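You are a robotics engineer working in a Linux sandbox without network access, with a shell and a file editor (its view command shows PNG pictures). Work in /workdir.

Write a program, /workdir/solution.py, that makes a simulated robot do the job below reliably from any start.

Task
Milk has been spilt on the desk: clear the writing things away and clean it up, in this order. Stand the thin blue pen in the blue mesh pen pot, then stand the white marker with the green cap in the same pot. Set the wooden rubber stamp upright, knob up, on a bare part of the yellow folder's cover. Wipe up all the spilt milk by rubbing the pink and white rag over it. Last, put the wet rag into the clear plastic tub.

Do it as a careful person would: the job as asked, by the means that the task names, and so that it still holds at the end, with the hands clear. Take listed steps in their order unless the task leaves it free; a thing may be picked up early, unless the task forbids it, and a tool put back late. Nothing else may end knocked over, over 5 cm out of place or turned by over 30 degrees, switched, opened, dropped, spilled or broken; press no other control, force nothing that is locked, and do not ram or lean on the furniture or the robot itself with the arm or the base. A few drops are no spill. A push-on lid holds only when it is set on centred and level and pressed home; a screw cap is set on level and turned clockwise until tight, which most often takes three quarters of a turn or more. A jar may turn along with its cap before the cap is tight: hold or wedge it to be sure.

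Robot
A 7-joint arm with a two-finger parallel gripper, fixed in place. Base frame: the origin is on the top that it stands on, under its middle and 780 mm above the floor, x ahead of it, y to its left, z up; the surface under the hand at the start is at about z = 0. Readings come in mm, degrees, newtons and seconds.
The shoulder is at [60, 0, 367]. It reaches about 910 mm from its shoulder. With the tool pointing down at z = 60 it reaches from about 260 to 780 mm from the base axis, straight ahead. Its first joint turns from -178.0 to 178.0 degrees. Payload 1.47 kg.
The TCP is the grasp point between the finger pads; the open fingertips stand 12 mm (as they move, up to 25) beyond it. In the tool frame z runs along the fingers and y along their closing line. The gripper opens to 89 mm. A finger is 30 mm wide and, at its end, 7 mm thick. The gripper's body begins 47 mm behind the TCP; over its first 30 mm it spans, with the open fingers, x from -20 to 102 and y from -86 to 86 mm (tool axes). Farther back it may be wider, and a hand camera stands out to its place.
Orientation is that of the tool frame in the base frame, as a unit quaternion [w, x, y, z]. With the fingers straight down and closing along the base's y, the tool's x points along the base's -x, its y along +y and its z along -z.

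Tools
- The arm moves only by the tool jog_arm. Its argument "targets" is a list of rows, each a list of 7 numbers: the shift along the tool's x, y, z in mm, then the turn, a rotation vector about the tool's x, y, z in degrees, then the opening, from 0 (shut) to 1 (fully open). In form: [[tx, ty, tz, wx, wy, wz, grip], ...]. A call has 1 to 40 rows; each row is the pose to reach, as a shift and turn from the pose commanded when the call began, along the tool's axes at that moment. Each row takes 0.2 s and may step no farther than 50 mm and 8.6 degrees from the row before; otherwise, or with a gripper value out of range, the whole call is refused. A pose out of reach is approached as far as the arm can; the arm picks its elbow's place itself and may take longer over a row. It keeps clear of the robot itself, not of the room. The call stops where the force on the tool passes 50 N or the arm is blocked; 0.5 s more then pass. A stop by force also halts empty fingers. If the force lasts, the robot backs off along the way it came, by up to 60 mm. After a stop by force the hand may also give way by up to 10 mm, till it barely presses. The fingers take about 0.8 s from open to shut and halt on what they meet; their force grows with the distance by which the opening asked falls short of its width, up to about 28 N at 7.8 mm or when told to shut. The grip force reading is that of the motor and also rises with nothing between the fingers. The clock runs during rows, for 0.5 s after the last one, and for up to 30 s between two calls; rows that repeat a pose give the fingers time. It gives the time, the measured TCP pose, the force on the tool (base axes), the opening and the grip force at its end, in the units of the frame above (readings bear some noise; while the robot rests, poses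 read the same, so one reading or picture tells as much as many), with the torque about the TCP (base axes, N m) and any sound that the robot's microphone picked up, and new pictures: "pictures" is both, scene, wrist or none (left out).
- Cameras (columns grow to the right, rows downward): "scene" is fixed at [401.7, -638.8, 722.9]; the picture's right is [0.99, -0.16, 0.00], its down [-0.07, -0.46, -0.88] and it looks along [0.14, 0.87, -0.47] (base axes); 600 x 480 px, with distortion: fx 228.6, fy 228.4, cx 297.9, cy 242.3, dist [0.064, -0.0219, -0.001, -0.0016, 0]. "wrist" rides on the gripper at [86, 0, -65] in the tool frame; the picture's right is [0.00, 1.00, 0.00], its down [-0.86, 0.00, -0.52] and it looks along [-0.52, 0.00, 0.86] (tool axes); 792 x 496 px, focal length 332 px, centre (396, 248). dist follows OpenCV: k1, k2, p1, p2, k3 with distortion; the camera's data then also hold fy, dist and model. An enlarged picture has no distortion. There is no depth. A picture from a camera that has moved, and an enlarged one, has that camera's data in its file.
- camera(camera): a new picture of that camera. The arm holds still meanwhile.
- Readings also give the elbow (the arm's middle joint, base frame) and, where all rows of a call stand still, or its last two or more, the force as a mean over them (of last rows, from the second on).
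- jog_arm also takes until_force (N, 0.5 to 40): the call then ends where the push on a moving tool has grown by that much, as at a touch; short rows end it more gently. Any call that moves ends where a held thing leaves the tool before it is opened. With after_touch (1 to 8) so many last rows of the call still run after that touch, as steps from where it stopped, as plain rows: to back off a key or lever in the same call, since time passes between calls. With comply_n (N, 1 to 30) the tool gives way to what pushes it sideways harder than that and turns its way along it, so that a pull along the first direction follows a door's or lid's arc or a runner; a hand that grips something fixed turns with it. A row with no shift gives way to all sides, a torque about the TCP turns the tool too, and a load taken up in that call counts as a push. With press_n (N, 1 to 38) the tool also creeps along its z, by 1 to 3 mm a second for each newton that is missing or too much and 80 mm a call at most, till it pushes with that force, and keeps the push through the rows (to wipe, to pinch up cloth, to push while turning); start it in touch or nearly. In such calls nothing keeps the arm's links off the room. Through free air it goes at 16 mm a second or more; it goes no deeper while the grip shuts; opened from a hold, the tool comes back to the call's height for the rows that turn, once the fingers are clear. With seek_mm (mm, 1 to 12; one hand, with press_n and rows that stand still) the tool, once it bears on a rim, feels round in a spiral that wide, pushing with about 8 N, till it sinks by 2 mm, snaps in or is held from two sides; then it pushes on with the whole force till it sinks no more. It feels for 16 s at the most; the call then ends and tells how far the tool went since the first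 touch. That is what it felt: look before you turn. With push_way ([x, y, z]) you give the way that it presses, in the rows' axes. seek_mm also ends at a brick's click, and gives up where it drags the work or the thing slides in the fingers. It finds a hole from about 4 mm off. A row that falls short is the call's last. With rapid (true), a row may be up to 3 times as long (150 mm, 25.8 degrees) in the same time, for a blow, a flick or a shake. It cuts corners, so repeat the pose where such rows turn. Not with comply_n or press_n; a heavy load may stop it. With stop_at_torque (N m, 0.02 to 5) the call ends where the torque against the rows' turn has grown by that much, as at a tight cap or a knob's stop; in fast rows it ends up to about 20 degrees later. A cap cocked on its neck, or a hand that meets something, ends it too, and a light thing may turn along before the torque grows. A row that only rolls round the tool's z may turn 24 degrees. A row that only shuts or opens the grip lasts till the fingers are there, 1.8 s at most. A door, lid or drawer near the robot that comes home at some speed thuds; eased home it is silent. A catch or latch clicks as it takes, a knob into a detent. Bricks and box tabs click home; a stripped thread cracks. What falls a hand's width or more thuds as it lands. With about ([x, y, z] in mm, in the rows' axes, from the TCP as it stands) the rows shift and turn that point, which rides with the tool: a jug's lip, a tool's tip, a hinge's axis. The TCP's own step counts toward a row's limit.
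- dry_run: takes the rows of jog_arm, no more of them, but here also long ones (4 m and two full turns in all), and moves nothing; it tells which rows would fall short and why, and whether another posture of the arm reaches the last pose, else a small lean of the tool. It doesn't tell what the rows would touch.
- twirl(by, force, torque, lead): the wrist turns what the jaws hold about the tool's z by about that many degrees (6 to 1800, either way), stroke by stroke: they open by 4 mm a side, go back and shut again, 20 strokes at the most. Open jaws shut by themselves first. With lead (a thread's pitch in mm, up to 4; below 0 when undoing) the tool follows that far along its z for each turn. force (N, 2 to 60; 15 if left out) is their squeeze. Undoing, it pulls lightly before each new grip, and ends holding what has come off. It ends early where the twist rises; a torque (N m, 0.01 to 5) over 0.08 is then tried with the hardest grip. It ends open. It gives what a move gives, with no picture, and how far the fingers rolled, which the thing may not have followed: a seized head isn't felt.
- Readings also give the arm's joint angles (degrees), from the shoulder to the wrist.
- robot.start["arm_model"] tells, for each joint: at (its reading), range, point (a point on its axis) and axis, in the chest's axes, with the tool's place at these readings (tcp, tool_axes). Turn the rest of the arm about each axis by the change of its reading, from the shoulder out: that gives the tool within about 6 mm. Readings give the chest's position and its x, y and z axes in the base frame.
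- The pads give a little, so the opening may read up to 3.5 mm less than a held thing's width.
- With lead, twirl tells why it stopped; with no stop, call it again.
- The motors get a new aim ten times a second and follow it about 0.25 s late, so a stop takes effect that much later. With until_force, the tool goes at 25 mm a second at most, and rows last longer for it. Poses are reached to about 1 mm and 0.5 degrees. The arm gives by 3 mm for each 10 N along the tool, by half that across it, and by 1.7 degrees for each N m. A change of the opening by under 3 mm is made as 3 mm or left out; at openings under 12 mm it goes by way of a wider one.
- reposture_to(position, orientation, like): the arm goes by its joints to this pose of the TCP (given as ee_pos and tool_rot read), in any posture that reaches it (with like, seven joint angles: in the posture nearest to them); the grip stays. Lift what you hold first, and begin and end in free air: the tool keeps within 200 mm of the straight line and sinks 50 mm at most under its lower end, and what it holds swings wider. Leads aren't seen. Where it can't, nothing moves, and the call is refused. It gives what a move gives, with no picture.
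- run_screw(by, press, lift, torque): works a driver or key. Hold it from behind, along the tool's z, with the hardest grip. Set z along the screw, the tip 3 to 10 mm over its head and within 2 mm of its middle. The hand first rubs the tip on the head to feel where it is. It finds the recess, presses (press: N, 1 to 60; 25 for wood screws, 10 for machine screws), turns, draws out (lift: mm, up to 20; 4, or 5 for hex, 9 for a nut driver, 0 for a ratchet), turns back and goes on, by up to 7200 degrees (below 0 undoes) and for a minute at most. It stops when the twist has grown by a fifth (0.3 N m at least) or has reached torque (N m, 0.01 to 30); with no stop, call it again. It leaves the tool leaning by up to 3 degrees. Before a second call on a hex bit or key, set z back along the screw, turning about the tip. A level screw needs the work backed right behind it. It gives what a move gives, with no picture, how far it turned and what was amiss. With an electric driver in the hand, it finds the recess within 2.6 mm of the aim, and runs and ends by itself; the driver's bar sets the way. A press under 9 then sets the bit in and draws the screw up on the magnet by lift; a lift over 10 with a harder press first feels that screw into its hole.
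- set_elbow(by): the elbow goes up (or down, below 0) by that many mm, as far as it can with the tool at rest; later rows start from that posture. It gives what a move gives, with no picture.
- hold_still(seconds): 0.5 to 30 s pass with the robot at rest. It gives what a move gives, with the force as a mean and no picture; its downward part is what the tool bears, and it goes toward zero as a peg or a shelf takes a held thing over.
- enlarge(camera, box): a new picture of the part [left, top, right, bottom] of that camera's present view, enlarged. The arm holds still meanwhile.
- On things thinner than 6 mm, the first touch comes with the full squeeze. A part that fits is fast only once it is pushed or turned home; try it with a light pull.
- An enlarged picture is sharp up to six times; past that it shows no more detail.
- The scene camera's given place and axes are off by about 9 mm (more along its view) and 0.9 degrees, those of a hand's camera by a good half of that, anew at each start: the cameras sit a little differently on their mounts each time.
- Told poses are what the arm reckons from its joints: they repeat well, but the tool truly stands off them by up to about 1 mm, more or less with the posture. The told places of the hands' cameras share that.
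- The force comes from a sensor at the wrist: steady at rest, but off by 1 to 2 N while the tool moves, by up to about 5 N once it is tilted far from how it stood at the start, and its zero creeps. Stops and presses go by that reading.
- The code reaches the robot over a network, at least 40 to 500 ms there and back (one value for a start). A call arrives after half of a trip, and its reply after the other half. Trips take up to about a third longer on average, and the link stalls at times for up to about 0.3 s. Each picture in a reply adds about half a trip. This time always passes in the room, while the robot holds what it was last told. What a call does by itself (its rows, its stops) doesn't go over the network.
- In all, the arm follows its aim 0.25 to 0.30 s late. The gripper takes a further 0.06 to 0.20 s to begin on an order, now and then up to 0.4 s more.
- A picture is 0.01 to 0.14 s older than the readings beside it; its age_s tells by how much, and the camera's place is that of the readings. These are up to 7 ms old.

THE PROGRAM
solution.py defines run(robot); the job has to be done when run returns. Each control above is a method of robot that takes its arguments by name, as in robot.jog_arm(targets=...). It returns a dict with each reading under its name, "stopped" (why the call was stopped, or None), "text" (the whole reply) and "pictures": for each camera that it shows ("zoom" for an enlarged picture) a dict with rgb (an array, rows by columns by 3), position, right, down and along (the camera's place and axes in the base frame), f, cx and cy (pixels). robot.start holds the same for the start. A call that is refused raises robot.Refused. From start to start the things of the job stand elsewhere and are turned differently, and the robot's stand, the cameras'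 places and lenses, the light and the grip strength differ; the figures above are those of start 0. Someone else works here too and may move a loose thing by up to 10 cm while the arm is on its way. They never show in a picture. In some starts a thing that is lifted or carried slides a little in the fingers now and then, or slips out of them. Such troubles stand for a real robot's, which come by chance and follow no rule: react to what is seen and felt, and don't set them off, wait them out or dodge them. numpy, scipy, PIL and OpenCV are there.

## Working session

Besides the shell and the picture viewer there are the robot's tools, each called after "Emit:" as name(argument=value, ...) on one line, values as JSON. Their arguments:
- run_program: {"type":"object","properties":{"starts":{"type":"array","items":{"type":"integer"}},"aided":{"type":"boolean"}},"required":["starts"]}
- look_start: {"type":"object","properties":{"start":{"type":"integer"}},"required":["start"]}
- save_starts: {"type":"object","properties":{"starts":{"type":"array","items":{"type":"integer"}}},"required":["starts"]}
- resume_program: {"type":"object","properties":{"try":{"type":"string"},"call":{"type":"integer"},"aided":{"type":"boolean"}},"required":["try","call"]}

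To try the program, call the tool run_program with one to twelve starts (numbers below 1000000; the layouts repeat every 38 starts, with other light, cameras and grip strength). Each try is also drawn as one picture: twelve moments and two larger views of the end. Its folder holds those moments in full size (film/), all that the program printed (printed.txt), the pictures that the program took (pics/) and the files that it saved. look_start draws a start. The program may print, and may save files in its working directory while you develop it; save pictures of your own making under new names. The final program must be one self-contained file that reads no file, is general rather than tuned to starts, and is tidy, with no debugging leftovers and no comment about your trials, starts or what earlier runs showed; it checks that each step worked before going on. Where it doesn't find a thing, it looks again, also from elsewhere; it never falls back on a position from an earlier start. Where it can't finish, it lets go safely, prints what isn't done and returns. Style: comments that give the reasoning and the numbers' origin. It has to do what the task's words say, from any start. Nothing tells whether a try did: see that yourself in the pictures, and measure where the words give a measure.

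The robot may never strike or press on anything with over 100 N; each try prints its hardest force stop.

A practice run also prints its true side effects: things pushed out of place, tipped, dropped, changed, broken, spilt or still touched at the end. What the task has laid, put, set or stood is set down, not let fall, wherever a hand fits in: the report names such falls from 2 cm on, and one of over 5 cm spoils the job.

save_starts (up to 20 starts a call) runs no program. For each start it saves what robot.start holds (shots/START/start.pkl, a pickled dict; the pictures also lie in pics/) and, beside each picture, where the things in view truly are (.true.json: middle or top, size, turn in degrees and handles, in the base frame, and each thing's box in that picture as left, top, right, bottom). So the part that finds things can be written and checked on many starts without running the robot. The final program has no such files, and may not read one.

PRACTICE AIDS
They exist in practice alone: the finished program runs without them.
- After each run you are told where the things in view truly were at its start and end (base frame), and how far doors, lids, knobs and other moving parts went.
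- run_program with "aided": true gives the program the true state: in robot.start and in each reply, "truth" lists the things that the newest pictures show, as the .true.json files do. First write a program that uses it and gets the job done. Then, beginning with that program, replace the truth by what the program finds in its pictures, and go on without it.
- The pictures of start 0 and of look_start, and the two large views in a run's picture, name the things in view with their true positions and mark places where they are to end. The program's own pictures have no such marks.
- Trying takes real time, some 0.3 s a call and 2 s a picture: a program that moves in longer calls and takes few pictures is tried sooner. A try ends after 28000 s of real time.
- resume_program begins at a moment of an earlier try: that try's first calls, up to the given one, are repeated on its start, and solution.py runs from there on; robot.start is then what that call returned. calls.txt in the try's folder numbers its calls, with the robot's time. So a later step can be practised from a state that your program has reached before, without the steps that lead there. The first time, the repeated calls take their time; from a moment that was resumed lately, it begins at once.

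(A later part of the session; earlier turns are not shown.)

Emit:
run_program(starts=[381,389,396,397,393,380,395], aided=true)

```text
start 381: the program ran to its end; ended at 96 s after 64 calls; force stops 0; side effects: none; picture: runs/038_start381/film.png
truly, at the start (base frame, mm): pen middle [776.0, -81.0, 5.0], turned -13.0 degrees; pen pot middle [451.0, -81.0, 49.0], turned -82.0 degrees; marker pen middle [575.0, 7.0, 9.0], turned -108.0 degrees; rubber stamp middle [248.0, -3.0, 39.0], turned -13.0 degrees; yellow folder middle [553.0, 370.0, 25.0], turned 6.0 degrees; pink rag middle [817.0, 219.0, 8.0], its own corners [[751.0, 137.0, 1.0], [873.0, 185.0, 1.0], [892.0, 296.0, 5.0], [740.0, 297.0, 1.0]], 46% lying open; clear tub middle [391.0, 68.0, 30.0], turned 84.0 degrees
truly, at the end (base frame, mm): pen middle [776.0, -81.0, 5.0], turned -13.0 degrees; pen pot middle [451.0, -81.0, 49.0], turned -82.0 degrees; marker pen middle [575.0, 7.0, 9.0], turned -108.0 degrees; rubber stamp middle [674.0, 307.0, 61.0], turned 126.0 degrees; yellow folder middle [553.0, 370.0, 25.0], turned 6.0 degrees; pink rag middle [817.0, 219.0, 8.0], its own corners [[751.0, 137.0, 1.0], [873.0, 185.0, 1.0], [892.0, 296.0, 5.0], [740.0, 298.0, 1.0]], 46% lying open; clear tub middle [391.0, 68.0, 30.0], turned 84.0 degrees; right monitor screen middle [688.0, 549.0, 193.0], turned to -0.0 degrees (shut 0.0, open 16.0); right ctrl key middle [719.0, 385.0, 16.0], slid to 0.0 (shut 0.0, open 3.0); left key middle [748.0, 385.0, 16.0], slid to -0.0 (shut 0.0, open 3.0); right shift key middle [707.0, 404.0, 16.0], slid to -0.0 (shut 0.0, open 3.0); keyboard cord middle [680.0, 388.0, 9.0]; down key middle [767.0, 385.0, 16.0], slid to -0.0 (shut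 0.0, open 3.0); enter key middle [712.0, 423.0, 16.0], slid to -0.0 (shut 0.0, open 3.0); right key middle [786.0, 385.0, 16.0], slid to -0.0 (shut 0.0, open 3.0); up key middle [767.0, 404.0, 16.0], slid to -0.0 (shut 0.0, open 3.0)
truly, parts that move: computer power button slides from 0 (shut) to 2 (open) mm: -0 at the start, -0 to -0 on the way, -0 at the end; lower blue folder cover turns from 0 (shut) to 178 (open) degrees: -0 at the start, -0 to -0 on the way, -0 at the end; upper blue folder cover turns from 0 (shut) to 178 (open) degrees: -0 at the start, -0 to -0 on the way, -0 at the end; yellow folder cover turns from 0 (shut) to 178 (open) degrees: -0 at the start, -0 to -0 on the way, -0 at the end; left key slides from 0 (shut) to 3 (open) mm: -0 at the start, -0 to -0 on the way, -0 at the end; down key slides from 0 (shut) to 3 (open) mm: -0 at the start, -0 to -0 on the way, -0 at the end; right monitor screen turns from 0 (shut) to 16 (open) degrees: -0 at the start, -0 to -0 on the way, -0 at the end; right key slides from 0 (shut) to 3 (open) mm: -0 at the start, -0 to -0 on the way, -0 at the end
The steps: True

start 389: the program ran to its end; ended at 249 s after 183 calls; force stops 0; side effects: none; picture: runs/038_start389/film.png
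truly, at the start (base frame, mm): pen middle [594.0, -110.0, 5.0], turned 6.0 degrees; pen pot middle [641.0, -20.0, 49.0], turned -39.0 degrees; marker pen middle [664.0, 125.0, 9.0], turned 142.0 degrees; rubber stamp middle [227.0, 82.0, 39.0], turned -101.0 degrees; yellow folder middle [603.0, 370.0, 25.0], turned 6.0 degrees; pink rag middle [867.0, 219.0, 8.0], its own corners [[801.0, 137.0, 1.0], [923.0, 185.0, 1.0], [942.0, 296.0, 5.0], [790.0, 297.0, 1.0]], 46% lying open; clear tub middle [500.0, 70.0, 30.0], turned 0.0 degrees; near lead plug middle [317.0, 259.0, 20.0], turned 125.0 degrees; near power lead middle [296.0, 236.0, 6.0]; crumpled plastic bag middle [312.0, 246.0, 4.0], its own corners [[209.0, 159.0, 7.0], [398.0, 169.0, 0.0], [416.0, 330.0, 1.0], [216.0, 328.0, 0.0]], 80% lying open; video lead middle [496.0, 307.0, 4.0]; near video lead plug middle [369.0, 337.0, 8.0], turned -98.0 degrees; top paper sheet middle [535.0, 339.0, 26.0], its own corners [[449.0, 224.0, 14.0], [644.0, 244.0, 16.0], [622.0, 454.0, 37.0], [427.0, 433.0, 35.0]], 100% lying open; middle paper sheet middle [535.0, 340.0, 26.0], its own corners [[452.0, 222.0, 14.0], [646.0, 248.0, 17.0], [617.0, 458.0, 37.0], [423.0, 431.0, 35.0]], 100% lying open; bottom paper sheet middle [537.0, 338.0, 25.0], its own corners [[446.0, 226.0, 14.0], [642.0, 239.0, 15.0], [628.0, 450.0, 36.0], [432.0, 436.0, 35.0]], 100% lying open; near lead connector middle [282.0, 304.0, 9.0], turned -84.0 degrees
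truly, at the end (base frame, mm): pen middle [594.0, -110.0, 5.0], turned 6.0 degrees; pen pot middle [641.0, -20.0, 49.0], turned -39.0 degrees; marker pen middle [664.0, 125.0, 9.0], turned 142.0 degrees; rubber stamp middle [701.0, 376.0, 68.0], turned 46.0 degrees; yellow folder middle [603.0, 370.0, 25.0], turned 6.0 degrees; pink rag middle [867.0, 219.0, 8.0], its own corners [[801.0, 137.0, 1.0], [923.0, 185.0, 1.0], [942.0, 296.0, 5.0], [790.0, 299.0, 1.0]], 46% lying open; clear tub middle [500.0, 70.0, 30.0], turned 0.0 degrees; right monitor screen middle [738.0, 549.0, 193.0], turned to -0.0 degrees (shut 0.0, open 16.0); right ctrl key middle [769.0, 385.0, 16.0], slid to -0.0 (shut 0.0, open 3.0); keyboard cord middle [730.0, 388.0, 9.0]; yellow folder cover middle [603.0, 371.0, 27.0], turned to -0.0 degrees (shut 0.0, open 178.0); right shift key middle [757.0, 404.0, 16.0], slid to -0.0 (shut 0.0, open 3.0); upper blue folder cover middle [606.0, 339.0, 21.0], turned to -0.0 degrees (shut 0.0, open 178.0); lower blue folder cover middle [612.0, 324.0, 16.0], turned to -0.0 degrees (shut 0.0, open 178.0); upper blue folder middle [606.0, 338.0, 19.0], turned 4.0 degrees; lower blue folder middle [613.0, 323.0, 14.0], turned 4.0 degrees
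truly, parts that move: computer power button slides from 0 (shut) to 2 (open) mm: -0 at the start, -0 to -0 on the way, -0 at the end; lower blue folder cover turns from 0 (shut) to 178 (open) degrees: -0 at the start, -0 to -0 on the way, -0 at the end; upper blue folder cover turns from 0 (shut) to 178 (open) degrees: -0 at the start, -0 to -0 on the way, -0 at the end; yellow folder cover turns from 0 (shut) to 178 (open) degrees: -0 at the start, -0 to -0 on the way, -0 at the end; left key slides from 0 (shut) to 3 (open) mm: -0 at the start, -0 to -0 on the way, -0 at the end; down key slides from 0 (shut) to 3 (open) mm: -0 at the start, -0 to -0 on the way, -0 at the end; right monitor screen turns from 0 (shut) to 16 (open) degrees: -0 at the start, -0 to -0 on the way, -0 at the end; del key slides from 0 (shut) to 3 (open) mm: -0 at the start, -0 to -0 on the way, -0 at the end
Trying again: the stamp doesn't touch down where it should
Trying again: the stamp doesn't touch down where it should
Trying again: the stamp has to be taken anew
The steps: True

start 396: the program ran to its end; ended at 181 s after 102 calls; force stops 0; side effects: none; picture: runs/038_start396/film.png
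truly, at the start (base frame, mm): pen middle [702.0, -39.0, 5.0], turned 11.0 degrees; pen pot middle [491.0, -77.0, 49.0], turned 20.0 degrees; marker pen middle [625.0, 134.0, 9.0], turned -22.0 degrees; rubber stamp middle [198.0, 29.0, 39.0], turned 30.0 degrees; yellow folder middle [553.0, 370.0, 25.0], turned 6.0 degrees; pink rag middle [817.0, 219.0, 8.0], its own corners [[751.0, 137.0, 1.0], [873.0, 185.0, 1.0], [892.0, 296.0, 5.0], [740.0, 297.0, 1.0]], 46% lying open; clear tub middle [450.0, 70.0, 30.0], turned 0.0 degrees; computer case middle [275.0, 544.0, 145.0], turned -5.0 degrees; top paper sheet middle [485.0, 339.0, 26.0], its own corners [[399.0, 224.0, 14.0], [594.0, 244.0, 16.0], [572.0, 454.0, 37.0], [377.0, 433.0, 35.0]], 100% lying open; middle paper sheet middle [485.0, 340.0, 26.0], its own corners [[402.0, 222.0, 14.0], [596.0, 248.0, 17.0], [567.0, 458.0, 37.0], [373.0, 431.0, 35.0]], 100% lying open; bottom paper sheet middle [487.0, 338.0, 25.0], its own corners [[396.0, 226.0, 14.0], [592.0, 239.0, 15.0], [578.0, 450.0, 36.0], [382.0, 436.0, 35.0]], 100% lying open; far lead connector middle [351.0, 349.0, 9.0], turned -92.0 degrees; near video lead plug middle [319.0, 337.0, 8.0], turned -98.0 degrees; video lead middle [446.0, 307.0, 4.0]; yellow folder cover middle [553.0, 371.0, 27.0], turned to -0.0 degrees (shut 0.0, open 178.0); far lead plug middle [325.0, 429.0, 20.0], turned 150.0 degrees
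truly, at the end (base frame, mm): pen middle [702.0, -39.0, 5.0], turned 11.0 degrees; pen pot middle [491.0, -77.0, 49.0], turned 20.0 degrees; marker pen middle [487.0, -84.0, 72.0], turned -149.0 degrees; rubber stamp middle [198.0, 29.0, 39.0], turned 30.0 degrees; yellow folder middle [553.0, 370.0, 25.0], turned 6.0 degrees; pink rag middle [817.0, 219.0, 8.0], its own corners [[751.0, 137.0, 1.0], [873.0, 185.0, 1.0], [892.0, 296.0, 5.0], [740.0, 297.0, 1.0]], 46% lying open; clear tub middle [450.0, 70.0, 30.0], turned 0.0 degrees; near power lead middle [246.0, 236.0, 6.0]; crumpled plastic bag middle [262.0, 246.0, 4.0], its own corners [[159.0, 159.0, 7.0], [348.0, 169.0, 0.0], [366.0, 330.0, 1.0], [166.0, 328.0, 0.0]], 80% lying open; near lead plug middle [267.0, 259.0, 20.0], turned 125.0 degrees; video lead middle [446.0, 307.0, 4.0]; bottom paper sheet middle [487.0, 338.0, 25.0], its own corners [[396.0, 226.0, 14.0], [592.0, 239.0, 15.0], [578.0, 450.0, 36.0], [382.0, 436.0, 35.0]], 100% lying open; top paper sheet middle [485.0, 339.0, 26.0], its own corners [[399.0, 224.0, 14.0], [594.0, 244.0, 16.0], [572.0, 454.0, 37.0], [377.0, 433.0, 35.0]], 100% lying open; middle paper sheet middle [485.0, 340.0, 26.0], its own corners [[402.0, 222.0, 14.0], [596.0, 248.0, 17.0], [567.0, 458.0, 37.0], [373.0, 431.0, 35.0]], 100% lying open; lower blue folder cover middle [562.0, 324.0, 16.0], turned to -0.0 degrees (shut 0.0, open 178.0); lower blue folder middle [563.0, 323.0, 14.0], turned 4.0 degrees
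truly, parts that move: yellow folder cover turns from 0 (shut) to 178 (open) degrees: -0 at the start, -0 to -0 on the way, -0 at the end; right monitor screen turns from 0 (shut) to 16 (open) degrees: -0 at the start, -0 to -0 on the way, -0 at the end; computer power button slides from 0 (shut) to 2 (open) mm: -0 at the start, -0 to -0 on the way, -0 at the end; lower blue folder cover turns from 0 (shut) to 178 (open) degrees: -0 at the start, -0 to -0 on the way, -0 at the end; upper blue folder cover turns from 0 (shut) to 178 (open) degrees: -0 at the start, -0 to -0 on the way, -0 at the end; left key slides from 0 (shut) to 3 (open) mm: -0 at the start, -0 to -0 on the way, -0 at the end; right ctrl key slides from 0 (shut) to 3 (open) mm: -0 at the start, -0 to -0 on the way, -0 at the end; down key slides from 0 (shut) to 3 (open) mm: -0 at the start, -0 to -0 on the way, -0 at the end
Trying again: the arm was stopped: stopped in row 4: the held thing left the tool; the commanded pose is now the measured one
Trying again: the arm was stopped: stopped in row 1: the held thing left the tool; the commanded pose is now the measured one
The steps: True

start 397: the program ran to its end; ended at 360 s after 213 calls; force stops 0; side effects: none; picture: runs/038_start397/film.png
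truly, at the start (base frame, mm): pen middle [710.0, -85.0, 5.0], turned -174.0 degrees; pen pot middle [606.0, -8.0, 49.0], turned -90.0 degrees; marker pen middle [612.0, 72.0, 9.0], turned -167.0 degrees; rubber stamp middle [229.0, 1.0, 39.0], turned 122.0 degrees; yellow folder middle [553.0, 370.0, 25.0], turned 6.0 degrees; pink rag middle [817.0, 219.0, 8.0], its own corners [[751.0, 137.0, 1.0], [873.0, 185.0, 1.0], [892.0, 296.0, 5.0], [740.0, 297.0, 1.0]], 46% lying open; clear tub middle [426.0, 49.0, 30.0], turned -10.0 degrees
truly, at the end (base frame, mm): pen middle [630.0, -1.0, 74.0], turned 147.0 degrees; pen pot middle [608.0, 15.0, 49.0], turned -98.0 degrees; marker pen middle [612.0, 72.0, 9.0], turned -167.0 degrees; rubber stamp middle [229.0, 1.0, 39.0], turned 122.0 degrees; yellow folder middle [553.0, 370.0, 25.0], turned 6.0 degrees; pink rag middle [817.0, 219.0, 8.0], its own corners [[751.0, 137.0, 1.0], [873.0, 185.0, 1.0], [892.0, 296.0, 5.0], [740.0, 297.0, 1.0]], 46% lying open; clear tub middle [426.0, 49.0, 30.0], turned -10.0 degrees; lower blue folder cover middle [562.0, 324.0, 16.0], turned to -0.0 degrees (shut 0.0, open 178.0); lower blue folder middle [563.0, 323.0, 14.0], turned 4.0 degrees; video lead middle [446.0, 307.0, 4.0]; upper blue folder cover middle [555.0, 339.0, 21.0], turned to -0.0 degrees (shut 0.0, open 178.0); upper blue folder middle [556.0, 338.0, 19.0], turned 4.0 degrees; bottom paper sheet middle [487.0, 338.0, 25.0], its own corners [[396.0, 226.0, 14.0], [592.0, 239.0, 15.0], [578.0, 450.0, 36.0], [382.0, 436.0, 35.0]], 100% lying open; top paper sheet middle [485.0, 339.0, 26.0], its own corners [[399.0, 224.0, 14.0], [594.0, 244.0, 16.0], [572.0, 454.0, 37.0], [377.0, 433.0, 35.0]], 100% lying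 open; middle paper sheet middle [485.0, 340.0, 26.0], its own corners [[402.0, 222.0, 14.0], [596.0, 248.0, 17.0], [567.0, 458.0, 37.0], [373.0, 431.0, 35.0]], 100% lying open; yellow folder cover middle [553.0, 371.0, 27.0], turned to -0.0 degrees (shut 0.0, open 178.0)
truly, parts that move: computer power button slides from 0 (shut) to 2 (open) mm: -0 at the start, -0 to -0 on the way, -0 at the end; lower blue folder cover turns from 0 (shut) to 178 (open) degrees: -0 at the start, -0 to -0 on the way, -0 at the end; upper blue folder cover turns from 0 (shut) to 178 (open) degrees: -0 at the start, -0 to -0 on the way, -0 at the end; yellow folder cover turns from 0 (shut) to 178 (open) degrees: -0 at the start, -0 to -0 on the way, -0 at the end
Trying again: the pen doesn't touch down where it should
Trying again: the pen doesn't touch down where it should
Trying again: the pen has to be taken anew
The steps: True

start 393: the program ran to its end; ended at 449 s after 293 calls; force stops 0; side effects: none; picture: runs/038_start393/film.png
truly, at the start (base frame, mm): pen middle [759.0, -83.0, 5.0], turned 62.0 degrees; pen pot middle [605.0, 15.0, 49.0], turned 17.0 degrees; marker pen middle [591.0, 130.0, 9.0], turned 27.0 degrees; rubber stamp middle [240.0, -99.0, 39.0], turned 160.0 degrees; yellow folder middle [603.0, 370.0, 25.0], turned 6.0 degrees; pink rag middle [867.0, 219.0, 8.0], its own corners [[801.0, 137.0, 1.0], [923.0, 185.0, 1.0], [942.0, 296.0, 5.0], [790.0, 297.0, 1.0]], 46% lying open; clear tub middle [398.0, 71.0, 30.0], turned 103.0 degrees; near power lead middle [296.0, 236.0, 6.0]; crumpled plastic bag middle [312.0, 246.0, 4.0], its own corners [[209.0, 159.0, 7.0], [398.0, 169.0, 0.0], [416.0, 330.0, 1.0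], [216.0, 328.0, 0.0]], 80% lying open; near lead plug middle [317.0, 259.0, 20.0], turned 125.0 degrees; video lead middle [496.0, 307.0, 4.0]; top paper sheet middle [535.0, 339.0, 26.0], its own corners [[449.0, 224.0, 14.0], [644.0, 244.0, 16.0], [622.0, 454.0, 37.0], [427.0, 433.0, 35.0]], 100% lying open; bottom paper sheet middle [537.0, 338.0, 25.0], its own corners [[446.0, 226.0, 14.0], [642.0, 239.0, 15.0], [628.0, 450.0, 36.0], [432.0, 436.0, 35.0]], 100% lying open; middle paper sheet middle [535.0, 340.0, 26.0], its own corners [[452.0, 222.0, 14.0], [646.0, 248.0, 17.0], [617.0, 458.0, 37.0], [423.0, 431.0, 35.0]], 100% lying open
truly, at the end (base frame, mm): pen middle [759.0, -83.0, 5.0], turned 62.0 degrees; pen pot middle [604.0, 15.0, 49.0], turned 21.0 degrees; marker pen middle [591.0, 130.0, 9.0], turned 27.0 degrees; rubber stamp middle [603.0, 15.0, 43.0], turned -8.0 degrees; yellow folder middle [603.0, 370.0, 25.0], turned 6.0 degrees; pink rag middle [867.0, 219.0, 8.0], its own corners [[801.0, 137.0, 1.0], [923.0, 185.0, 1.0], [942.0, 296.0, 5.0], [790.0, 297.0, 1.0]], 46% lying open; clear tub middle [398.0, 71.0, 30.0], turned 103.0 degrees; near power lead middle [296.0, 236.0, 6.0]; near lead plug middle [317.0, 259.0, 20.0], turned 125.0 degrees; crumpled plastic bag middle [312.0, 246.0, 4.0], its own corners [[209.0, 159.0, 7.0], [398.0, 169.0, 0.0], [416.0, 330.0, 1.0], [216.0, 328.0, 0.0]], 80% lying open; near lead connector middle [282.0, 304.0, 9.0], turned -84.0 degrees; small bubble wrap scrap middle [255.0, 315.0, 18.0], its own corners [[240.0, 261.0, 10.0], [308.0, 296.0, 29.0], [269.0, 368.0, 7.0], [202.0, 331.0, 3.0]], 95% lying open; near video lead plug middle [369.0, 337.0, 8.0], turned -98.0 degrees; video lead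 middle [496.0, 307.0, 4.0]; far lead connector middle [401.0, 349.0, 9.0], turned -92.0 degrees; top paper sheet middle [535.0, 339.0, 26.0], its own corners [[449.0, 224.0, 14.0], [644.0, 244.0, 16.0], [622.0, 454.0, 37.0], [427.0, 433.0, 35.0]], 100% lying open
truly, parts that move: computer power button slides from 0 (shut) to 2 (open) mm: -0 at the start, -0 to -0 on the way, -0 at the end; lower blue folder cover turns from 0 (shut) to 178 (open) degrees: -0 at the start, -0 to -0 on the way, -0 at the end; upper blue folder cover turns from 0 (shut) to 178 (open) degrees: -0 at the start, -0 to -0 on the way, -0 at the end; yellow folder cover turns from 0 (shut) to 178 (open) degrees: -0 at the start, -0 to -0 on the way, -0 at the end; socket one switch turns from -11 (shut) to 11 (open) degrees: -11 at the start, -11 to -11 on the way, -11 at the end; number pad zero key slides from 0 (shut) to 3 (open) mm: -0 at the start, -0 to -0 on the way, -0 at the end; right key slides from 0 (shut) to 3 (open) mm: -0 at the start, -0 to -0 on the way, -0 at the end; down key slides from 0 (shut) to 3 (open) mm: -0 at the start, -0 to -0 on the way, -0 at the end
Trying again: the stamp is no longer where it was
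Trying again: the stamp can't be reached
Trying again: the arm was stopped: stopped in row 14: the held thing left the tool; the commanded pose is now the measured one
Trying again: the arm was stopped: stopped in row 27: the held thing left the tool; the commanded pose is now the measured one
Trying again: the stamp can't be reached
Trying again: the stamp can't be reached
Trying again: the stamp can't be reached
Trying again: the stamp can't be reached
Trying again: the stamp can't be reached
Trying again: the stamp can't be reached
The steps: False

start 380: the program ran to its end; ended at 56 s after 36 calls; force stops 0; side effects: stamp is still touched; picture: runs/038_start380/film.png
truly, at the start (base frame, mm): pen middle [765.0, -99.0, 5.0], turned -153.0 degrees; pen pot middle [550.0, -91.0, 49.0], turned -139.0 degrees; marker pen middle [677.0, 70.0, 9.0], turned 126.0 degrees; rubber stamp middle [406.0, -73.0, 39.0], turned -75.0 degrees; yellow folder middle [603.0, 370.0, 25.0], turned 6.0 degrees; pink rag middle [867.0, 219.0, 8.0], its own corners [[801.0, 137.0, 1.0], [923.0, 185.0, 1.0], [942.0, 296.0, 5.0], [790.0, 297.0, 1.0]], 46% lying open; clear tub middle [505.0, 77.0, 30.0], turned -17.0 degrees; near power lead middle [296.0, 236.0, 6.0]; near lead plug middle [317.0, 259.0, 20.0], turned 125.0 degrees; crumpled plastic bag middle [312.0, 246.0, 4.0], its own corners [[209.0, 159.0, 7.0], [398.0, 169.0, 0.0], [416.0, 330.0, 1.0], [216.0, 328.0, 0.0]], 80% lying open; near lead connector middle [282.0, 304.0, 9.0], turned -84.0 degrees; small bubble wrap scrap middle [255.0, 315.0, 18.0], its own corners [[240.0, 261.0, 10.0], [308.0, 296.0, 29.0], [269.0, 368.0, 7.0], [202.0, 331.0, 3.0]], 95% lying open; near video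 lead plug middle [369.0, 337.0, 8.0], turned -98.0 degrees; video lead middle [496.0, 307.0, 4.0]; far lead connector middle [401.0, 349.0, 9.0], turned -92.0 degrees; top paper sheet middle [535.0, 339.0, 26.0], its own corners [[449.0, 224.0, 14.0], [644.0, 244.0, 16.0], [622.0, 454.0, 37.0], [427.0, 433.0, 35.0]], 100% lying open
truly, at the end (base frame, mm): pen middle [765.0, -99.0, 5.0], turned -153.0 degrees; pen pot middle [550.0, -91.0, 49.0], turned -139.0 degrees; marker pen middle [677.0, 70.0, 9.0], turned 126.0 degrees; rubber stamp middle [406.0, -73.0, 93.0], turned -75.0 degrees; yellow folder middle [603.0, 370.0, 25.0], turned 6.0 degrees; pink rag middle [867.0, 219.0, 8.0], its own corners [[801.0, 137.0, 1.0], [923.0, 185.0, 1.0], [942.0, 296.0, 5.0], [790.0, 297.0, 1.0]], 46% lying open; clear tub middle [505.0, 77.0, 30.0], turned -17.0 degrees; near power lead middle [296.0, 236.0, 6.0]; crumpled plastic bag middle [312.0, 246.0, 4.0], its own corners [[209.0, 159.0, 7.0], [398.0, 169.0, 0.0], [416.0, 330.0, 1.0], [216.0, 328.0, 0.0]], 80% lying open; near lead plug middle [317.0, 259.0, 20.0], turned 125.0 degrees; video lead middle [496.0, 307.0, 4.0]; near lead connector middle [282.0, 304.0, 9.0], turned -84.0 degrees; near video lead plug middle [369.0, 337.0, 8.0], turned -98.0 degrees; small bubble wrap scrap middle [255.0, 315.0, 18.0], its own corners [[240.0, 261.0, 10.0], [308.0, 296.0, 29.0], [269.0, 368.0, 7.0], [202.0, 331.0, 3.0]], 95% lying open
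truly, parts that move: computer power button slides from 0 (shut) to 2 (open) mm: -0 at the start, -0 to -0 on the way, -0 at the end; lower blue folder cover turns from 0 (shut) to 178 (open) degrees: -0 at the start, -0 to -0 on the way, -0 at the end; upper blue folder cover turns from 0 (shut) to 178 (open) degrees: -0 at the start, -0 to -0 on the way, -0 at the end; yellow folder cover turns from 0 (shut) to 178 (open) degrees: -0 at the start, -0 to -0 on the way, -0 at the end
Traceback (most recent call last):
  File "solution.py", line 2529, in run
    _run(_Spy(robot))
    ~~~~^^^^^^^^^^^^^
  File "solution.py", line 2618
Traceback (most recent call last):
  File "solution.py", line 2529, in run
    _run(_Spy(robot))
    ~~~~^^^^^^^^^^^^^
  File "solution.py", line 2618, in _laid
    plan = plans(scene, with_clearance(compose(goals, invert(job.grip)), np.zeros(24), scene.solids(), 51), 40, arm.joints)[0]
           ~~~~~~~~~~~~~~~~~~~~~~~~~~~~~~~~~~~~~~~~~~~~~~~~~~~~~~~~~~~~~~~~~~~~~~~~~~~~~~~~~~~~~~~~~~~~~~~~~~~~~~~~~~~~~~~~^^^
IndexError: list index out of range

start 395: the program ran to its end; ended at 52 s after 36 calls; force stops 0; side effects: stamp is still touched; picture: runs/038_start395/film.png
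truly, at the start (base frame, mm): pen middle [738.0, -109.0, 5.0], turned -20.0 degrees; pen pot middle [597.0, 0.0, 49.0], turned -172.0 degrees; marker pen middle [580.0, 75.0, 9.0], turned 175.0 degrees; rubber stamp middle [369.0, -62.0, 39.0], turned -57.0 degrees; yellow folder middle [553.0, 370.0, 25.0], turned 6.0 degrees; pink rag middle [817.0, 219.0, 8.0], its own corners [[751.0, 137.0, 1.0], [873.0, 185.0, 1.0], [892.0, 296.0, 5.0], [740.0, 297.0, 1.0]], 46% lying open; clear tub middle [396.0, 76.0, 30.0], turned -84.0 degrees
truly, at the end (base frame, mm): pen middle [738.0, -109.0, 5.0], turned -20.0 degrees; pen pot middle [597.0, 0.0, 49.0], turned -172.0 degrees; marker pen middle [580.0, 75.0, 9.0], turned 175.0 degrees; rubber stamp middle [367.0, -62.0, 94.0], turned -57.0 degrees; yellow folder middle [553.0, 370.0, 25.0], turned 6.0 degrees; pink rag middle [817.0, 219.0, 8.0], its own corners [[751.0, 137.0, 1.0], [873.0, 185.0, 1.0], [892.0, 296.0, 5.0], [740.0, 297.0, 1.0]], 46% lying open; clear tub middle [396.0, 76.0, 30.0], turned -84.0 degrees; near power lead middle [246.0, 236.0, 6.0]; crumpled plastic bag middle [262.0, 246.0, 4.0], its own corners [[159.0, 159.0, 7.0], [348.0, 169.0, 0.0], [366.0, 330.0, 1.0], [166.0, 328.0, 0.0]], 80% lying open; near lead plug middle [267.0, 259.0, 20.0], turned 125.0 degrees; video lead middle [446.0, 307.0, 4.0]; near lead connector middle [232.0, 304.0, 9.0], turned -84.0 degrees; near video lead plug middle [319.0, 337.0, 8.0], turned -98.0 degrees; small bubble wrap scrap middle [205.0, 315.0, 18.0], its own corners [[190.0, 261.0, 10.0], [258.0, 296.0, 29.0], [219.0, 368.0, 7.0], [152.0, 331.0, 3.0]], 95% lying open; bottom paper sheet middle [487.0, 338.0, 25.0], its own corners [[396.0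, 226.0, 14.0], [592.0, 239.0, 15.0], [578.0, 450.0, 36.0], [382.0, 436.0, 35.0]], 100% lying open; top paper sheet middle [485.0, 339.0, 26.0], its own corners [[399.0, 224.0, 14.0], [594.0, 244.0, 16.0], [572.0, 454.0, 37.0], [377.0, 433.0, 35.0]], 100% lying open
truly, parts that move: computer power button slides from 0 (shut) to 2 (open) mm: -0 at the start, -0 to -0 on the way, -0 at the end; lower blue folder cover turns from 0 (shut) to 178 (open) degrees: -0 at the start, -0 to -0 on the way, -0 at the end; upper blue folder cover turns from 0 (shut) to 178 (open) degrees: -0 at the start, -0 to -0 on the way, -0 at the end; yellow folder cover turns from 0 (shut) to 178 (open) degrees: -0 at the start, -0 to -0 on the way, -0 at the end
Traceback (most recent call last):
  File "solution.py", line 2529, in run
    _run(_Spy(robot))
    ~~~~^^^^^^^^^^^^^
  File "solution.py", line 2618
Traceback (most recent call last):
  File "solution.py", line 2529, in run
    _run(_Spy(robot))
    ~~~~^^^^^^^^^^^^^
  File "solution.py", line 2618, in _laid
    plan = plans(scene, with_clearance(compose(goals, invert(job.grip)), np.zeros(24), scene.solids(), 51), 40, arm.joints)[0]
           ~~~~~~~~~~~~~~~~~~~~~~~~~~~~~~~~~~~~~~~~~~~~~~~~~~~~~~~~~~~~~~~~~~~~~~~~~~~~~~~~~~~~~~~~~~~~~~~~~~~~~~~~~~~~~~~~^^^
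IndexError: list index out of range
```

```bash
cd /workdir && grep "cost\|grip stamp\|Trying\|fit stamp\|until_force\|== put\|MOVED\|LAID\|left the\|TRUTH rubber" runs/038_start393/log.txt | cut -c1-170 | head -56
```

```text
      fit stamp 6v 0.72 at [239.7 -98.9  39. ] z[0.0, 0.0, 1.0] err [-0.3  0.1  0. ] 1.6s
== choose_grip stamp 
      cost 0.7 opening 53.0 tilt 50 joints [ -2.  13.   0. 148. -26.  67. -11.]
   26 t46 jog_arm 2 {'until_force': 5} [248.4 -94.  125.6] F[-0.3 -0.4 -0.6] w52.9  
   30 t52 jog_arm 11 {'until_force': 5} [248.6 -94.2  74. ] F[-0.4 -0.3 -0.6] w52.9  
   31 t53 jog_arm 4 {'until_force': 3.5} [247.3 -94.2  70.1] F[-0.5 -0.5 -0.7] w52.9  
      TRUTH rubber stamp [240.0, -99.0, 39.0] -> [240.0, -98.0, 94.0]
      grip stamp [18.1  0.  27.1] z[-0.77, -0.0, -0.64] [(0.25, 0.8), (0.53, 0.48)] truth [18.5 -0.3 27.2]
== put  
      TRUTH rubber stamp [240.0, -98.0, 94.0] -> [239.0, -8.0, 55.0]
      grip stamp [18.1  0.  27.1] z[-0.77, -0.0, -0.64] [(0.41, 0.8), (0.38, 0.28)] truth [18.6  0.3 27.3]
      TRUTH rubber stamp [240.0, -8.0, 55.0] -> [239.0, -8.0, 28.0]
   43 t68 jog_arm 6 {'until_force': 5} [259.4 -32.5  35. ] F[-1.  -1.7  0.5] w30.2  
      TRUTH rubber stamp [239.0, -8.0, 28.0] -> [235.0, -15.0, 16.0]
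LAID ([120], 50)
      fit stamp 6v 0.48 at [240.2 -10.6  27.9] z[0.61, -0.79, -0.0] err [ 5.2  4.4 11.9] 1.7s
      fit stamp 3v 0.69 at [234.7 -15.1  15.5] z[0.55, -0.84, 0.0] err [-0.3 -0.1 -0.5] 0.8s
== choose_grip stamp 
      cost 13.9 opening 53.0 tilt 36 joints [ 23.  -2.   0. 172. -59.  39. 130.]
      TRUTH rubber stamp [235.0, -15.0, 16.0] -> [253.0, 43.0, 16.0]
   80 t128 jog_arm 3 {'until_force': 5} [243.6 -14.3  90.7] F[-0.5  0.8  0.1] w52.9  
      TRUTH rubber stamp [253.0, 43.0, 16.0] -> [254.0, 47.0, 16.0]
      MOVED stamp [(0.06, 0.88), (0.04, 0.92)] change [0.74] err [-19.3 -62.1  -0.5]
Trying again: the stamp is no longer where it was
      fit stamp 6v 0.37 at [951.6 184.2  15.5] z[0.17, 0.99, 0.0] err [697.6 137.2  -0.5] 1.6s
      fit stamp 2v 0.57 at [881.3 311.1  15.5] z[0.75, -0.66, 0.0] err [627.3 264.1  -0.5] 0.5s
== choose_grip stamp 
Trying again: the stamp can't be reached
      fit stamp 6v 0.58 at [252.3  47.7  15.5] z[0.58, -0.82, 0.0] err [-1.7  0.7 -0.5] 1.7s
      fit stamp 3v 0.63 at [253.5  47.2  15.5] z[0.58, -0.82, 0.0] err [-0.5  0.2 -0.5] 0.7s
== choose_grip stamp 
      cost 1.0 opening 53.0 tilt 44 joints [-25.  11.   0. 160.  45.  50. 161.]
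  134 t205 jog_arm 3 {'until_force': 5} [265.3  17.4  91.3] F[-0.4 -1.6 -0.1] w52.9  
  138 t210 jog_arm 11 {'until_force': 5} [265.3  17.5  40.5] F[-0.5 -1.4 -0.1] w52.9  
  139 t212 jog_arm 7 {'until_force': 3.5} [265.2  17.4  36.1] F[-0.3 -1.   0.7] w52.9 stopped in row 7: the force on the tool changed by as much as was asked; the command
      TRUTH rubber stamp [254.0, 47.0, 16.0] -> [254.0, 47.0, 71.0]
      grip stamp [ 9.8  0.  36.8] z[-0.77, 0.0, -0.64] [(0.6, 0.83), (0.41, 0.29)] truth [ 9.5  0.6 36.3]
== put  folder
      TRUTH rubber stamp [254.0, 47.0, 71.0] -> [358.0, 2.0, 167.0]
      TRUTH rubber stamp [358.0, 2.0, 167.0] -> [707.0, 118.0, 16.0]
  148 t224 jog_arm 24  [641.6  69.8 289.5] F[-0.7  0.   0.9] w0.0 stopped in row 14: the held thing left the tool; the commanded pose is now the measured on 
Trying again: the arm was stopped: stopped in row 14: the held thing left the tool; the commanded pose is now the measured one
      fit stamp 6v 0.43 at [703.4 122.5  39. ] z[0.0, 0.0, 1.0] err [-3.6  4.5 23. ] 1.6s
      fit stamp 3v 0.66 at [708.4 118.8  15.5] z[-0.67, -0.74, 0.0] err [ 1.4  0.8 -0.5] 0.9s
== choose_grip stamp 
      cost 4.1 opening 53.0 tilt 10 joints [  8.  47.  -0.  92.  12.  33. -50.]
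  177 t276 jog_arm 4 {'until_force': 5} [691.4  99.8  82.3] F[-0.5 -0.1  0.3] w52.9  
  181 t281 jog_arm 11 {'until_force': 5} [691.3  99.8  31.4] F[-0.3 -0.3  0.7] w52.9  
  182 t283 jog_arm 4 {'until_force': 3.5} [691.9 101.1  28.7] F[-0.8  0.   0.2] w52.9  
      TRUTH rubber stamp [707.0, 118.0, 16.0] -> [697.0, 108.0, 44.0]
      grip stamp [21.5  0.  17.2] z[-0.98, 0.0, -0.18] [(0.1, 0.8), (0.48, 0.58)] truth [ 3.4  0.6 41. ]
== put  folder
      TRUTH rubber stamp [698.0, 108.0, 44.0] -> [761.0, 115.0, 233.0]
      TRUTH rubber stamp [760.0, 115.0, 233.0] -> [603.0, 15.0, 43.0]
  191 t298 jog_arm 36  [517.7 -18.7 148.3] F[-0.7  0.9  0.8] w0.0 stopped in row 27: the held thing left the tool; the commanded pose is now the measured on 
Trying again: the arm was stopped: stopped in row 27: the held thing left the tool; the commanded pose is now the measured one
```

View /workdir/runs/038_start393/film.png

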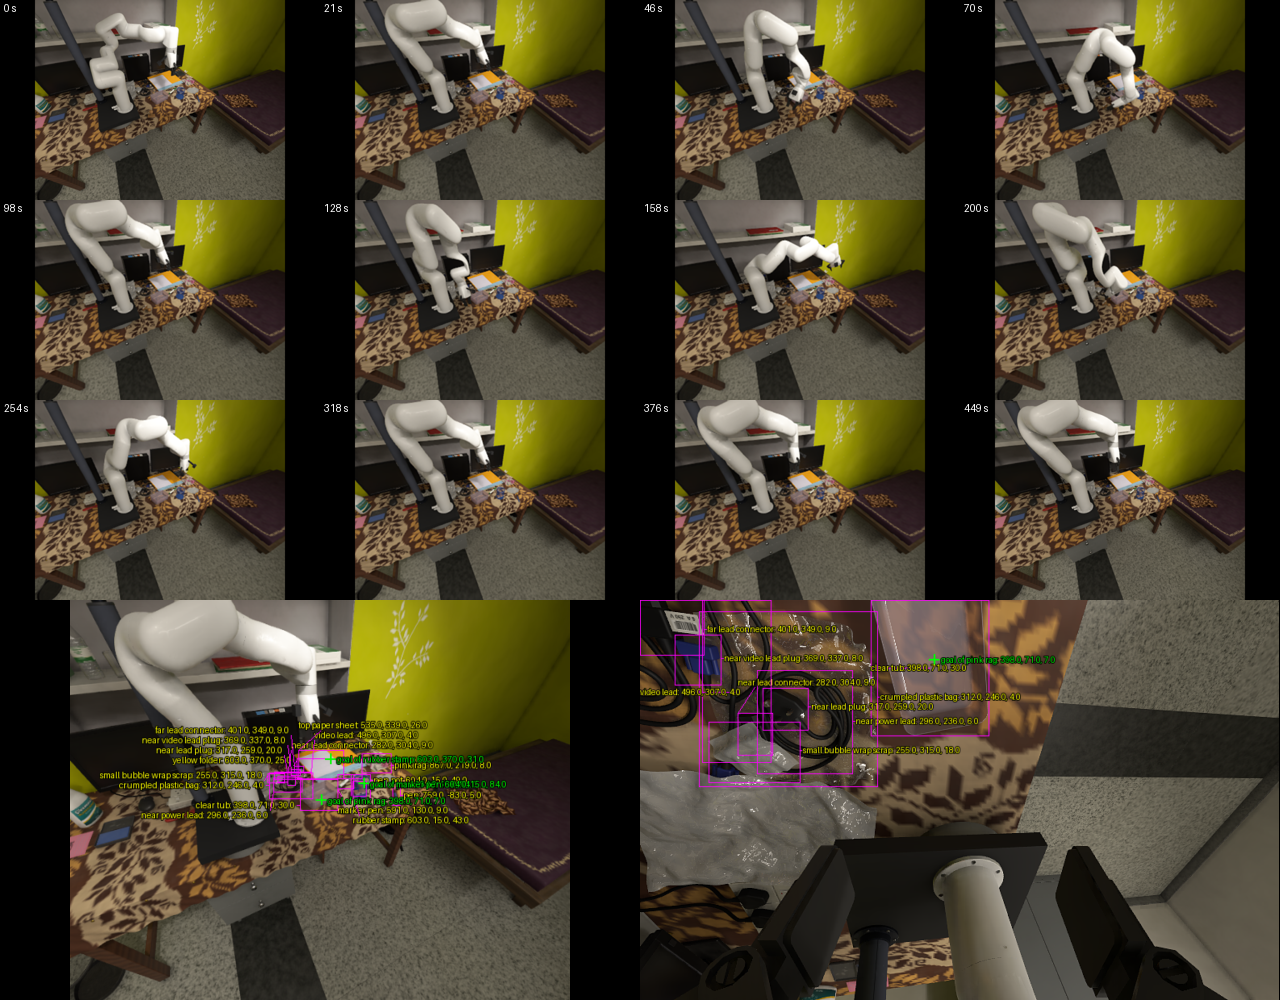

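```bash
cd /workdir && ls dev; ls runs/*/log.pkl | wc -l; ls runs/*/log.pkl | cut -d/ -f2 | cut -d_ -f1 | uniq -c | tr '\n' ' '; grep -l "REGRIP" runs/*/log.txt | wc -l; grep -h "REGRIP" runs/0[23]*/log.txt | cut -c1-190 | tail -12
```

```text
build.sh
camu.py
colours.py
crops.py
ed.py
endcheck.py
endpics.py
keys.py
kin0.py
lib.py
lv.py
maps.py
mont.py
prof.py
r240.py
r_same.py
replay.py
show.py
t_barred.py
t_carry.py
t_carry2.py
t_dbg.py
t_find.py
t_glance.py
t_glance2.py
t_intub.py
t_landed.py
t_lying.py
t_neck.py
t_plan.py
t_ragarea.py
t_random.py
t_regrip.py
t_regrip2.py
t_rub.py
t_stamp.py
t_stamptub.py
t_stand.py
t_tight.py
t_tub.py
t_wipe.py
tidy.py
x_base.py
x_blind.py
x_drop.py
x_lie.py
x_log.py
x_self.py
x_short.py
x_stages.py
x_survey.py
x_try.py
91
      2 010       4 011       4 012       3 013       3 014       5 015       6 016       5 017       8 019       8 020       8 021       8 022       1 026       5 027       1 031       1 032       1 033       1 034       4 036       6 037       7 038 14
      grip stamp [12.6 -0.  37.2] z[-0.45, -0.0, -0.89] [(0.52, 0.81), (0.46, 0.34)] truth [12.   0.5 32.7] REGRIP from [11.5  0.  32.4]
      grip pen [37.1  0.  47.5] z[0.88, 0.0, 0.48] [(-0.12, 0.9), (0.72, 0.79)] truth [35.2 -0.6 47.2] REGRIP from [32.8 -0.  47. ]
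      grip marker [-39.3  -0.   47.5] z[-0.86, -0.0, 0.5] [(0.13, 0.63), (0.65, 0.79)] truth [-40.2   1.6  46.1] REGRIP from [-41.5   0.   37.6]
      grip stamp [20.7  0.  35.7] z[-0.68, 0.0, -0.73] [(0.54, 0.82), (0.31, 0.43)] truth [ 9.4  0.6 33.7] REGRIP from [11.9  0.  32.7]
      grip stamp [15.7  0.  41.9] z[-0.49, 0.0, -0.87] [(0.47, 0.84), (0.39, 0.45)] truth [12.3  0.2 37.8] REGRIP from [11.1  0.  32.5]
```

```bash
cd /workdir && cat dev/t_regrip2.py; cat src/p3_view.py | sed -n 1,150p
```

```text
import sys; sys.path.insert(0,'dev')
from lib import *
T={t.name:t for t in (PEN,MARKER,STAMP)}
class A: pass
for f in sorted(glob.glob('tmp/grips_*.pkl')):
    for c in pickle.load(open(f,'rb')):
        thing=T[c['thing']]; views=[]
        for d in c['views']:
            v=View.__new__(View); v.__dict__=d; views.append(v)
        tool,grip=Pose(*c['tool']),Pose(*c['grip'])
        axis = grip.rot[:, 2]
        place = ((fingertip(0) - 8) * UP - grip.pos) @ axis
        pinched = grip.pos + place * axis
        def doubt(poses):
            local = compose(invert(tool), poses)
            s = apply(local.rot.mT, pinched - local.pos)
            return (0.004 * (np.abs(s[:, 2] - place) + angle_between(local.rot[..., 2], axis)) + 0.005 * length(level(s)) ** 2)
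        reach = 24 if thing is STAMP else 60
        swing, along = combinations(np.arange(-66.0, 67, 2), np.arange(-reach, reach + 1, 4))
        turns = turn([0, 1, 0], swing)
        starts = Pose(pinched + apply(turns, np.outer(along - place, axis)), turns @ grip.rot)
        ways=freedoms([[2], [0.7], [2]] * tool.rot.T, [2 * tool.rot[:, 1]])
        found = fit(thing, compose(tool, starts), views, ways, doubt=doubt)
        seen = compose(invert(tool), found.pose)
        now=compose(tool,grip)
        sh=np.stack(combinations(*[[-2,0,2]]*3),-1)
        near=score(thing,Pose(now.pos+sh,np.broadcast_to(now.rot,(27,3,3))),views)
        mid=lambda g: g.pos+(39 if thing is STAMP else 0)*g.rot[:,2]
        ch=length(carried(seen, thing.spheres) - carried(grip, thing.spheres)).max()
        print(c['run'][9:],c['n'],thing.name,f"found {found.score:.2f} same {near[13]:.2f} near {near.max():.2f} change {ch:.0f} err old {length(mid(grip)-c['truth']):.1f} new {length(mid(seen)-c['truth']):.1f}")


# ----------------------------------------------------------------------------------
# Pictures
# ----------------------------------------------------------------------------------

def lookup(image, pixels):
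    """The image's values at these (column, row) places; 0 outside it."""
    flat = pixels.reshape(-1, 2).astype(np.float32)
    if not len(flat):
        return np.zeros(pixels.shape[:-1] + image.shape[2:], image.dtype)
    # cv2.remap wants a map of two dimensions, each below 32767.
    padded = np.resize(flat, (math.ceil(len(flat) / 1024), 1024, 2))
    values = cv2.remap(image, padded, None, cv2.INTER_LINEAR).reshape((-1,) + image.shape[2:])
    return values[:len(flat)].reshape(pixels.shape[:-1] + image.shape[2:])


def blur(image, sigma):
    return cv2.GaussianBlur(image, (0, 0), sigma)


class Chart:
    """A square grid laid over the desk, for redrawing pictures as seen from straight above."""

    def __init__(self, centre, half, step):
        self.step = step
        self.corner = level(centre) - [half, half, 0]
        ticks = np.arange(0, 2 * half + step / 2, step)
        x, y = np.meshgrid(ticks, ticks)
        self.points = self.corner + np.stack([x, y, np.zeros_like(x)], -1)

    def point(self, column, row):
        return self.corner + self.step * np.stack([column, row, np.zeros_like(row)], -1)

    def cell(self, points):
        return (points - self.corner)[..., :2] / self.step

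    def disc(self, diameter):
        size = 2 * round(diameter / self.step / 2) + 1
        return cv2.getStructuringElement(cv2.MORPH_ELLIPSE, (size, size))

    def grown(self, mask, by):
        """The mask with its outline moved outward by so many mm; inward, if below 0."""
        change = cv2.dilate if by > 0 else cv2.erode
        return change(mask.astype(np.uint8), self.disc(2 * abs(by))) > 0

    def opened(self, mask, radius):
        return self.grown(self.grown(mask, -radius), radius)

    def closed(self, mask, radius):
        return self.grown(self.grown(mask, radius), -radius)

    def hull(self, mask):
        corners = cv2.convexHull(np.argwhere(mask)[:, ::-1].astype(np.int32))
        return cv2.fillConvexPoly(np.zeros(mask.shape, np.uint8), corners, 1) > 0

    def swept(self, path, radius):
        """The cells within a radius of the line through these points."""
        cells = np.round(self.cell(path)).astype(np.int32)
        line = cv2.polylines(np.zeros(self.points.shape[:2], np.uint8), [cells], False, 1)
        return self.grown(line, radius)

    def area(self, mask):
        return mask.sum() * self.step ** 2

    def depth(self, mask):
        """How far each cell lies inside the mask."""
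        return ndimage.distance_transform_edt(mask) * self.step


def ramp(x, zero, one):
    """0 at the first limit and 1 at the second, level beyond both."""
    return np.clip((x - zero) / (one - zero), 0, 1)


# How far a pixel has each colour, from red = log(R/G) and yellow = log(G/B), both 0 on the
# white paper, and light, which is 0 on the brighter parts of the picture. Measured (red,
# yellow): pen and pot (-0.27, -0.38), cap (-0.6, 0.64), folder (0.32, 1.45), wood (0.3, 0.57),
# tub (0.11, 0.03), milk (-0.01, 0.07), the rag's pink (0.5, -0.15) and ivory (0.04, 0.12),
# the desk cloth's cream (0.12, 0.28), brown (0.35, 0.3) and orange (0.26, 0.62).
COLOURS = {
    "blue": lambda red, yellow, light: ramp(yellow, -0.02, -0.26) * ramp(red, 0.05, -0.08),
    "green": lambda red, yellow, light: ramp(red, -0.15, -0.45) * ramp(yellow, 0.05, 0.25),
    "yellow": lambda red, yellow, light: (ramp(yellow - 2 * red, 0.3, 0.5) * ramp(yellow, 0.7, 0.95)
                                          * ramp(red, 0.02, 0.12)),
    "wood": lambda red, yellow, light: (ramp(yellow, 0.33, 0.45) * ramp(red, 0.16, 0.22)
                                        * ramp(yellow - 2 * red, 0.42, 0.26)),
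    "lilac": lambda red, yellow, light: (ramp(yellow - red, 0.1, -0.04) * ramp(yellow, 0.24, 0.08)
                                         * ramp(red, 0.04, 0.08) * ramp(red, 0.33, 0.22)),
    "pink": lambda red, yellow, light: (ramp(red, 0.2, 0.35) * ramp(yellow, 0.08, -0.02)
                                        * ramp(light, -1.3, -0.9)),
    "white": lambda red, yellow, light: (ramp(np.abs(red), 0.13, 0.07) * ramp(yellow, 0.23, 0.16)
                                         * ramp(yellow, -0.14, -0.06) * ramp(light, -1.1, -0.7)),
    "ivory": lambda red, yellow, light: (ramp(yellow, 0.01, 0.07) * ramp(yellow - red, -0.04, 0.02)
                                         * COLOURS["white"](red, yellow, light)),
    "milky": lambda red, yellow, light: (ramp(yellow, 0.19, 0.14) * ramp(yellow, -0.12, -0.06)
                                         * ramp(red, 0.25, 0.2) * ramp(light, -1.6, -1.2)),
    "dark": lambda red, yellow, light: (ramp(np.abs(red), 0.2, 0.1) * ramp(light, -0.5, -0.85)
                                        * ramp(np.abs(yellow), 0.3, 0.18)),
    "smooth": lambda red, yellow, light: ramp(blur(np.abs(light - blur(light, 3)), 3), 0.045, 0.02),
    "cloth": lambda red, yellow, light: ramp(red, 0.04, 0.09) * ramp(yellow, 0.14, 0.22),
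}


class View:
    """One picture with its camera; the hulls round the robot and its load are blanked out."""

    def __init__(self, picture, robot=(), load=()):
        self.rgb = np.asarray(picture["rgb"], np.uint8)
        self.focal, self.middle = picture["f"], np.array([picture["cx"], picture["cy"]])
        self.told_axes = np.stack([picture[k] for k in ("right", "down", "along")], -1)
        self.told_place = np.array(picture["position"], float)
        self.robot, self.load = robot, load
        self.correct(np.zeros(6), np.zeros(2))

    def showing_load(self):
        view = copy.copy(self)
        view.load, view.maps = (), {}
        return view

    def correct(self, mount, cast):
        """Sets the camera's mounting error (shift, and turn in degrees) and its colour cast."""
        self.place = self.told_place + self.told_axes @ mount[:3]
        self.axes = self.told_axes @ Rotation.from_rotvec(mount[3:], degrees=True).as_matrix()
        self.mount, self.cast, self.maps = mount, cast, {}

    def pixel(self, points):
        local = (points - self.place) @ self.axes
        return self.middle - 0.5 + self.focal * local[..., :2] / np.maximum(local[..., 2:], 1.0)

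    def ray(self, pixels):
        local = (np.asarray(pixels, float) + 0.5 - self.middle) / self.focal
        return np.concatenate([local, np.ones_like(local[..., :1])], -1) @ self.axes.T

    def on_plane(self, pixels, z=0.0):
        rays = self.ray(pixels)
        return self.place + rays * (z - self.place[2]) / np.minimum(rays[..., 2:], -1e-3)

    def sample(self, image, points):
        return lookup(image, self.pixel(points))

    def logs(self):
        """log(R/G), log(G/B) and the log of the brightness; a slight blur tames the grain."""
        logs = np.log(blur(self.rgb.astype(np.float32), 0.7) + 2)
        return np.dstack([logs[..., 0] - logs[..., 1], logs[..., 1] - logs[..., 2], logs.mean(2)])

    def colour(self, name):
        """A map of how far each pixel has the colour; black pixels have none but "dark"."""
        if name not in self.maps:
```

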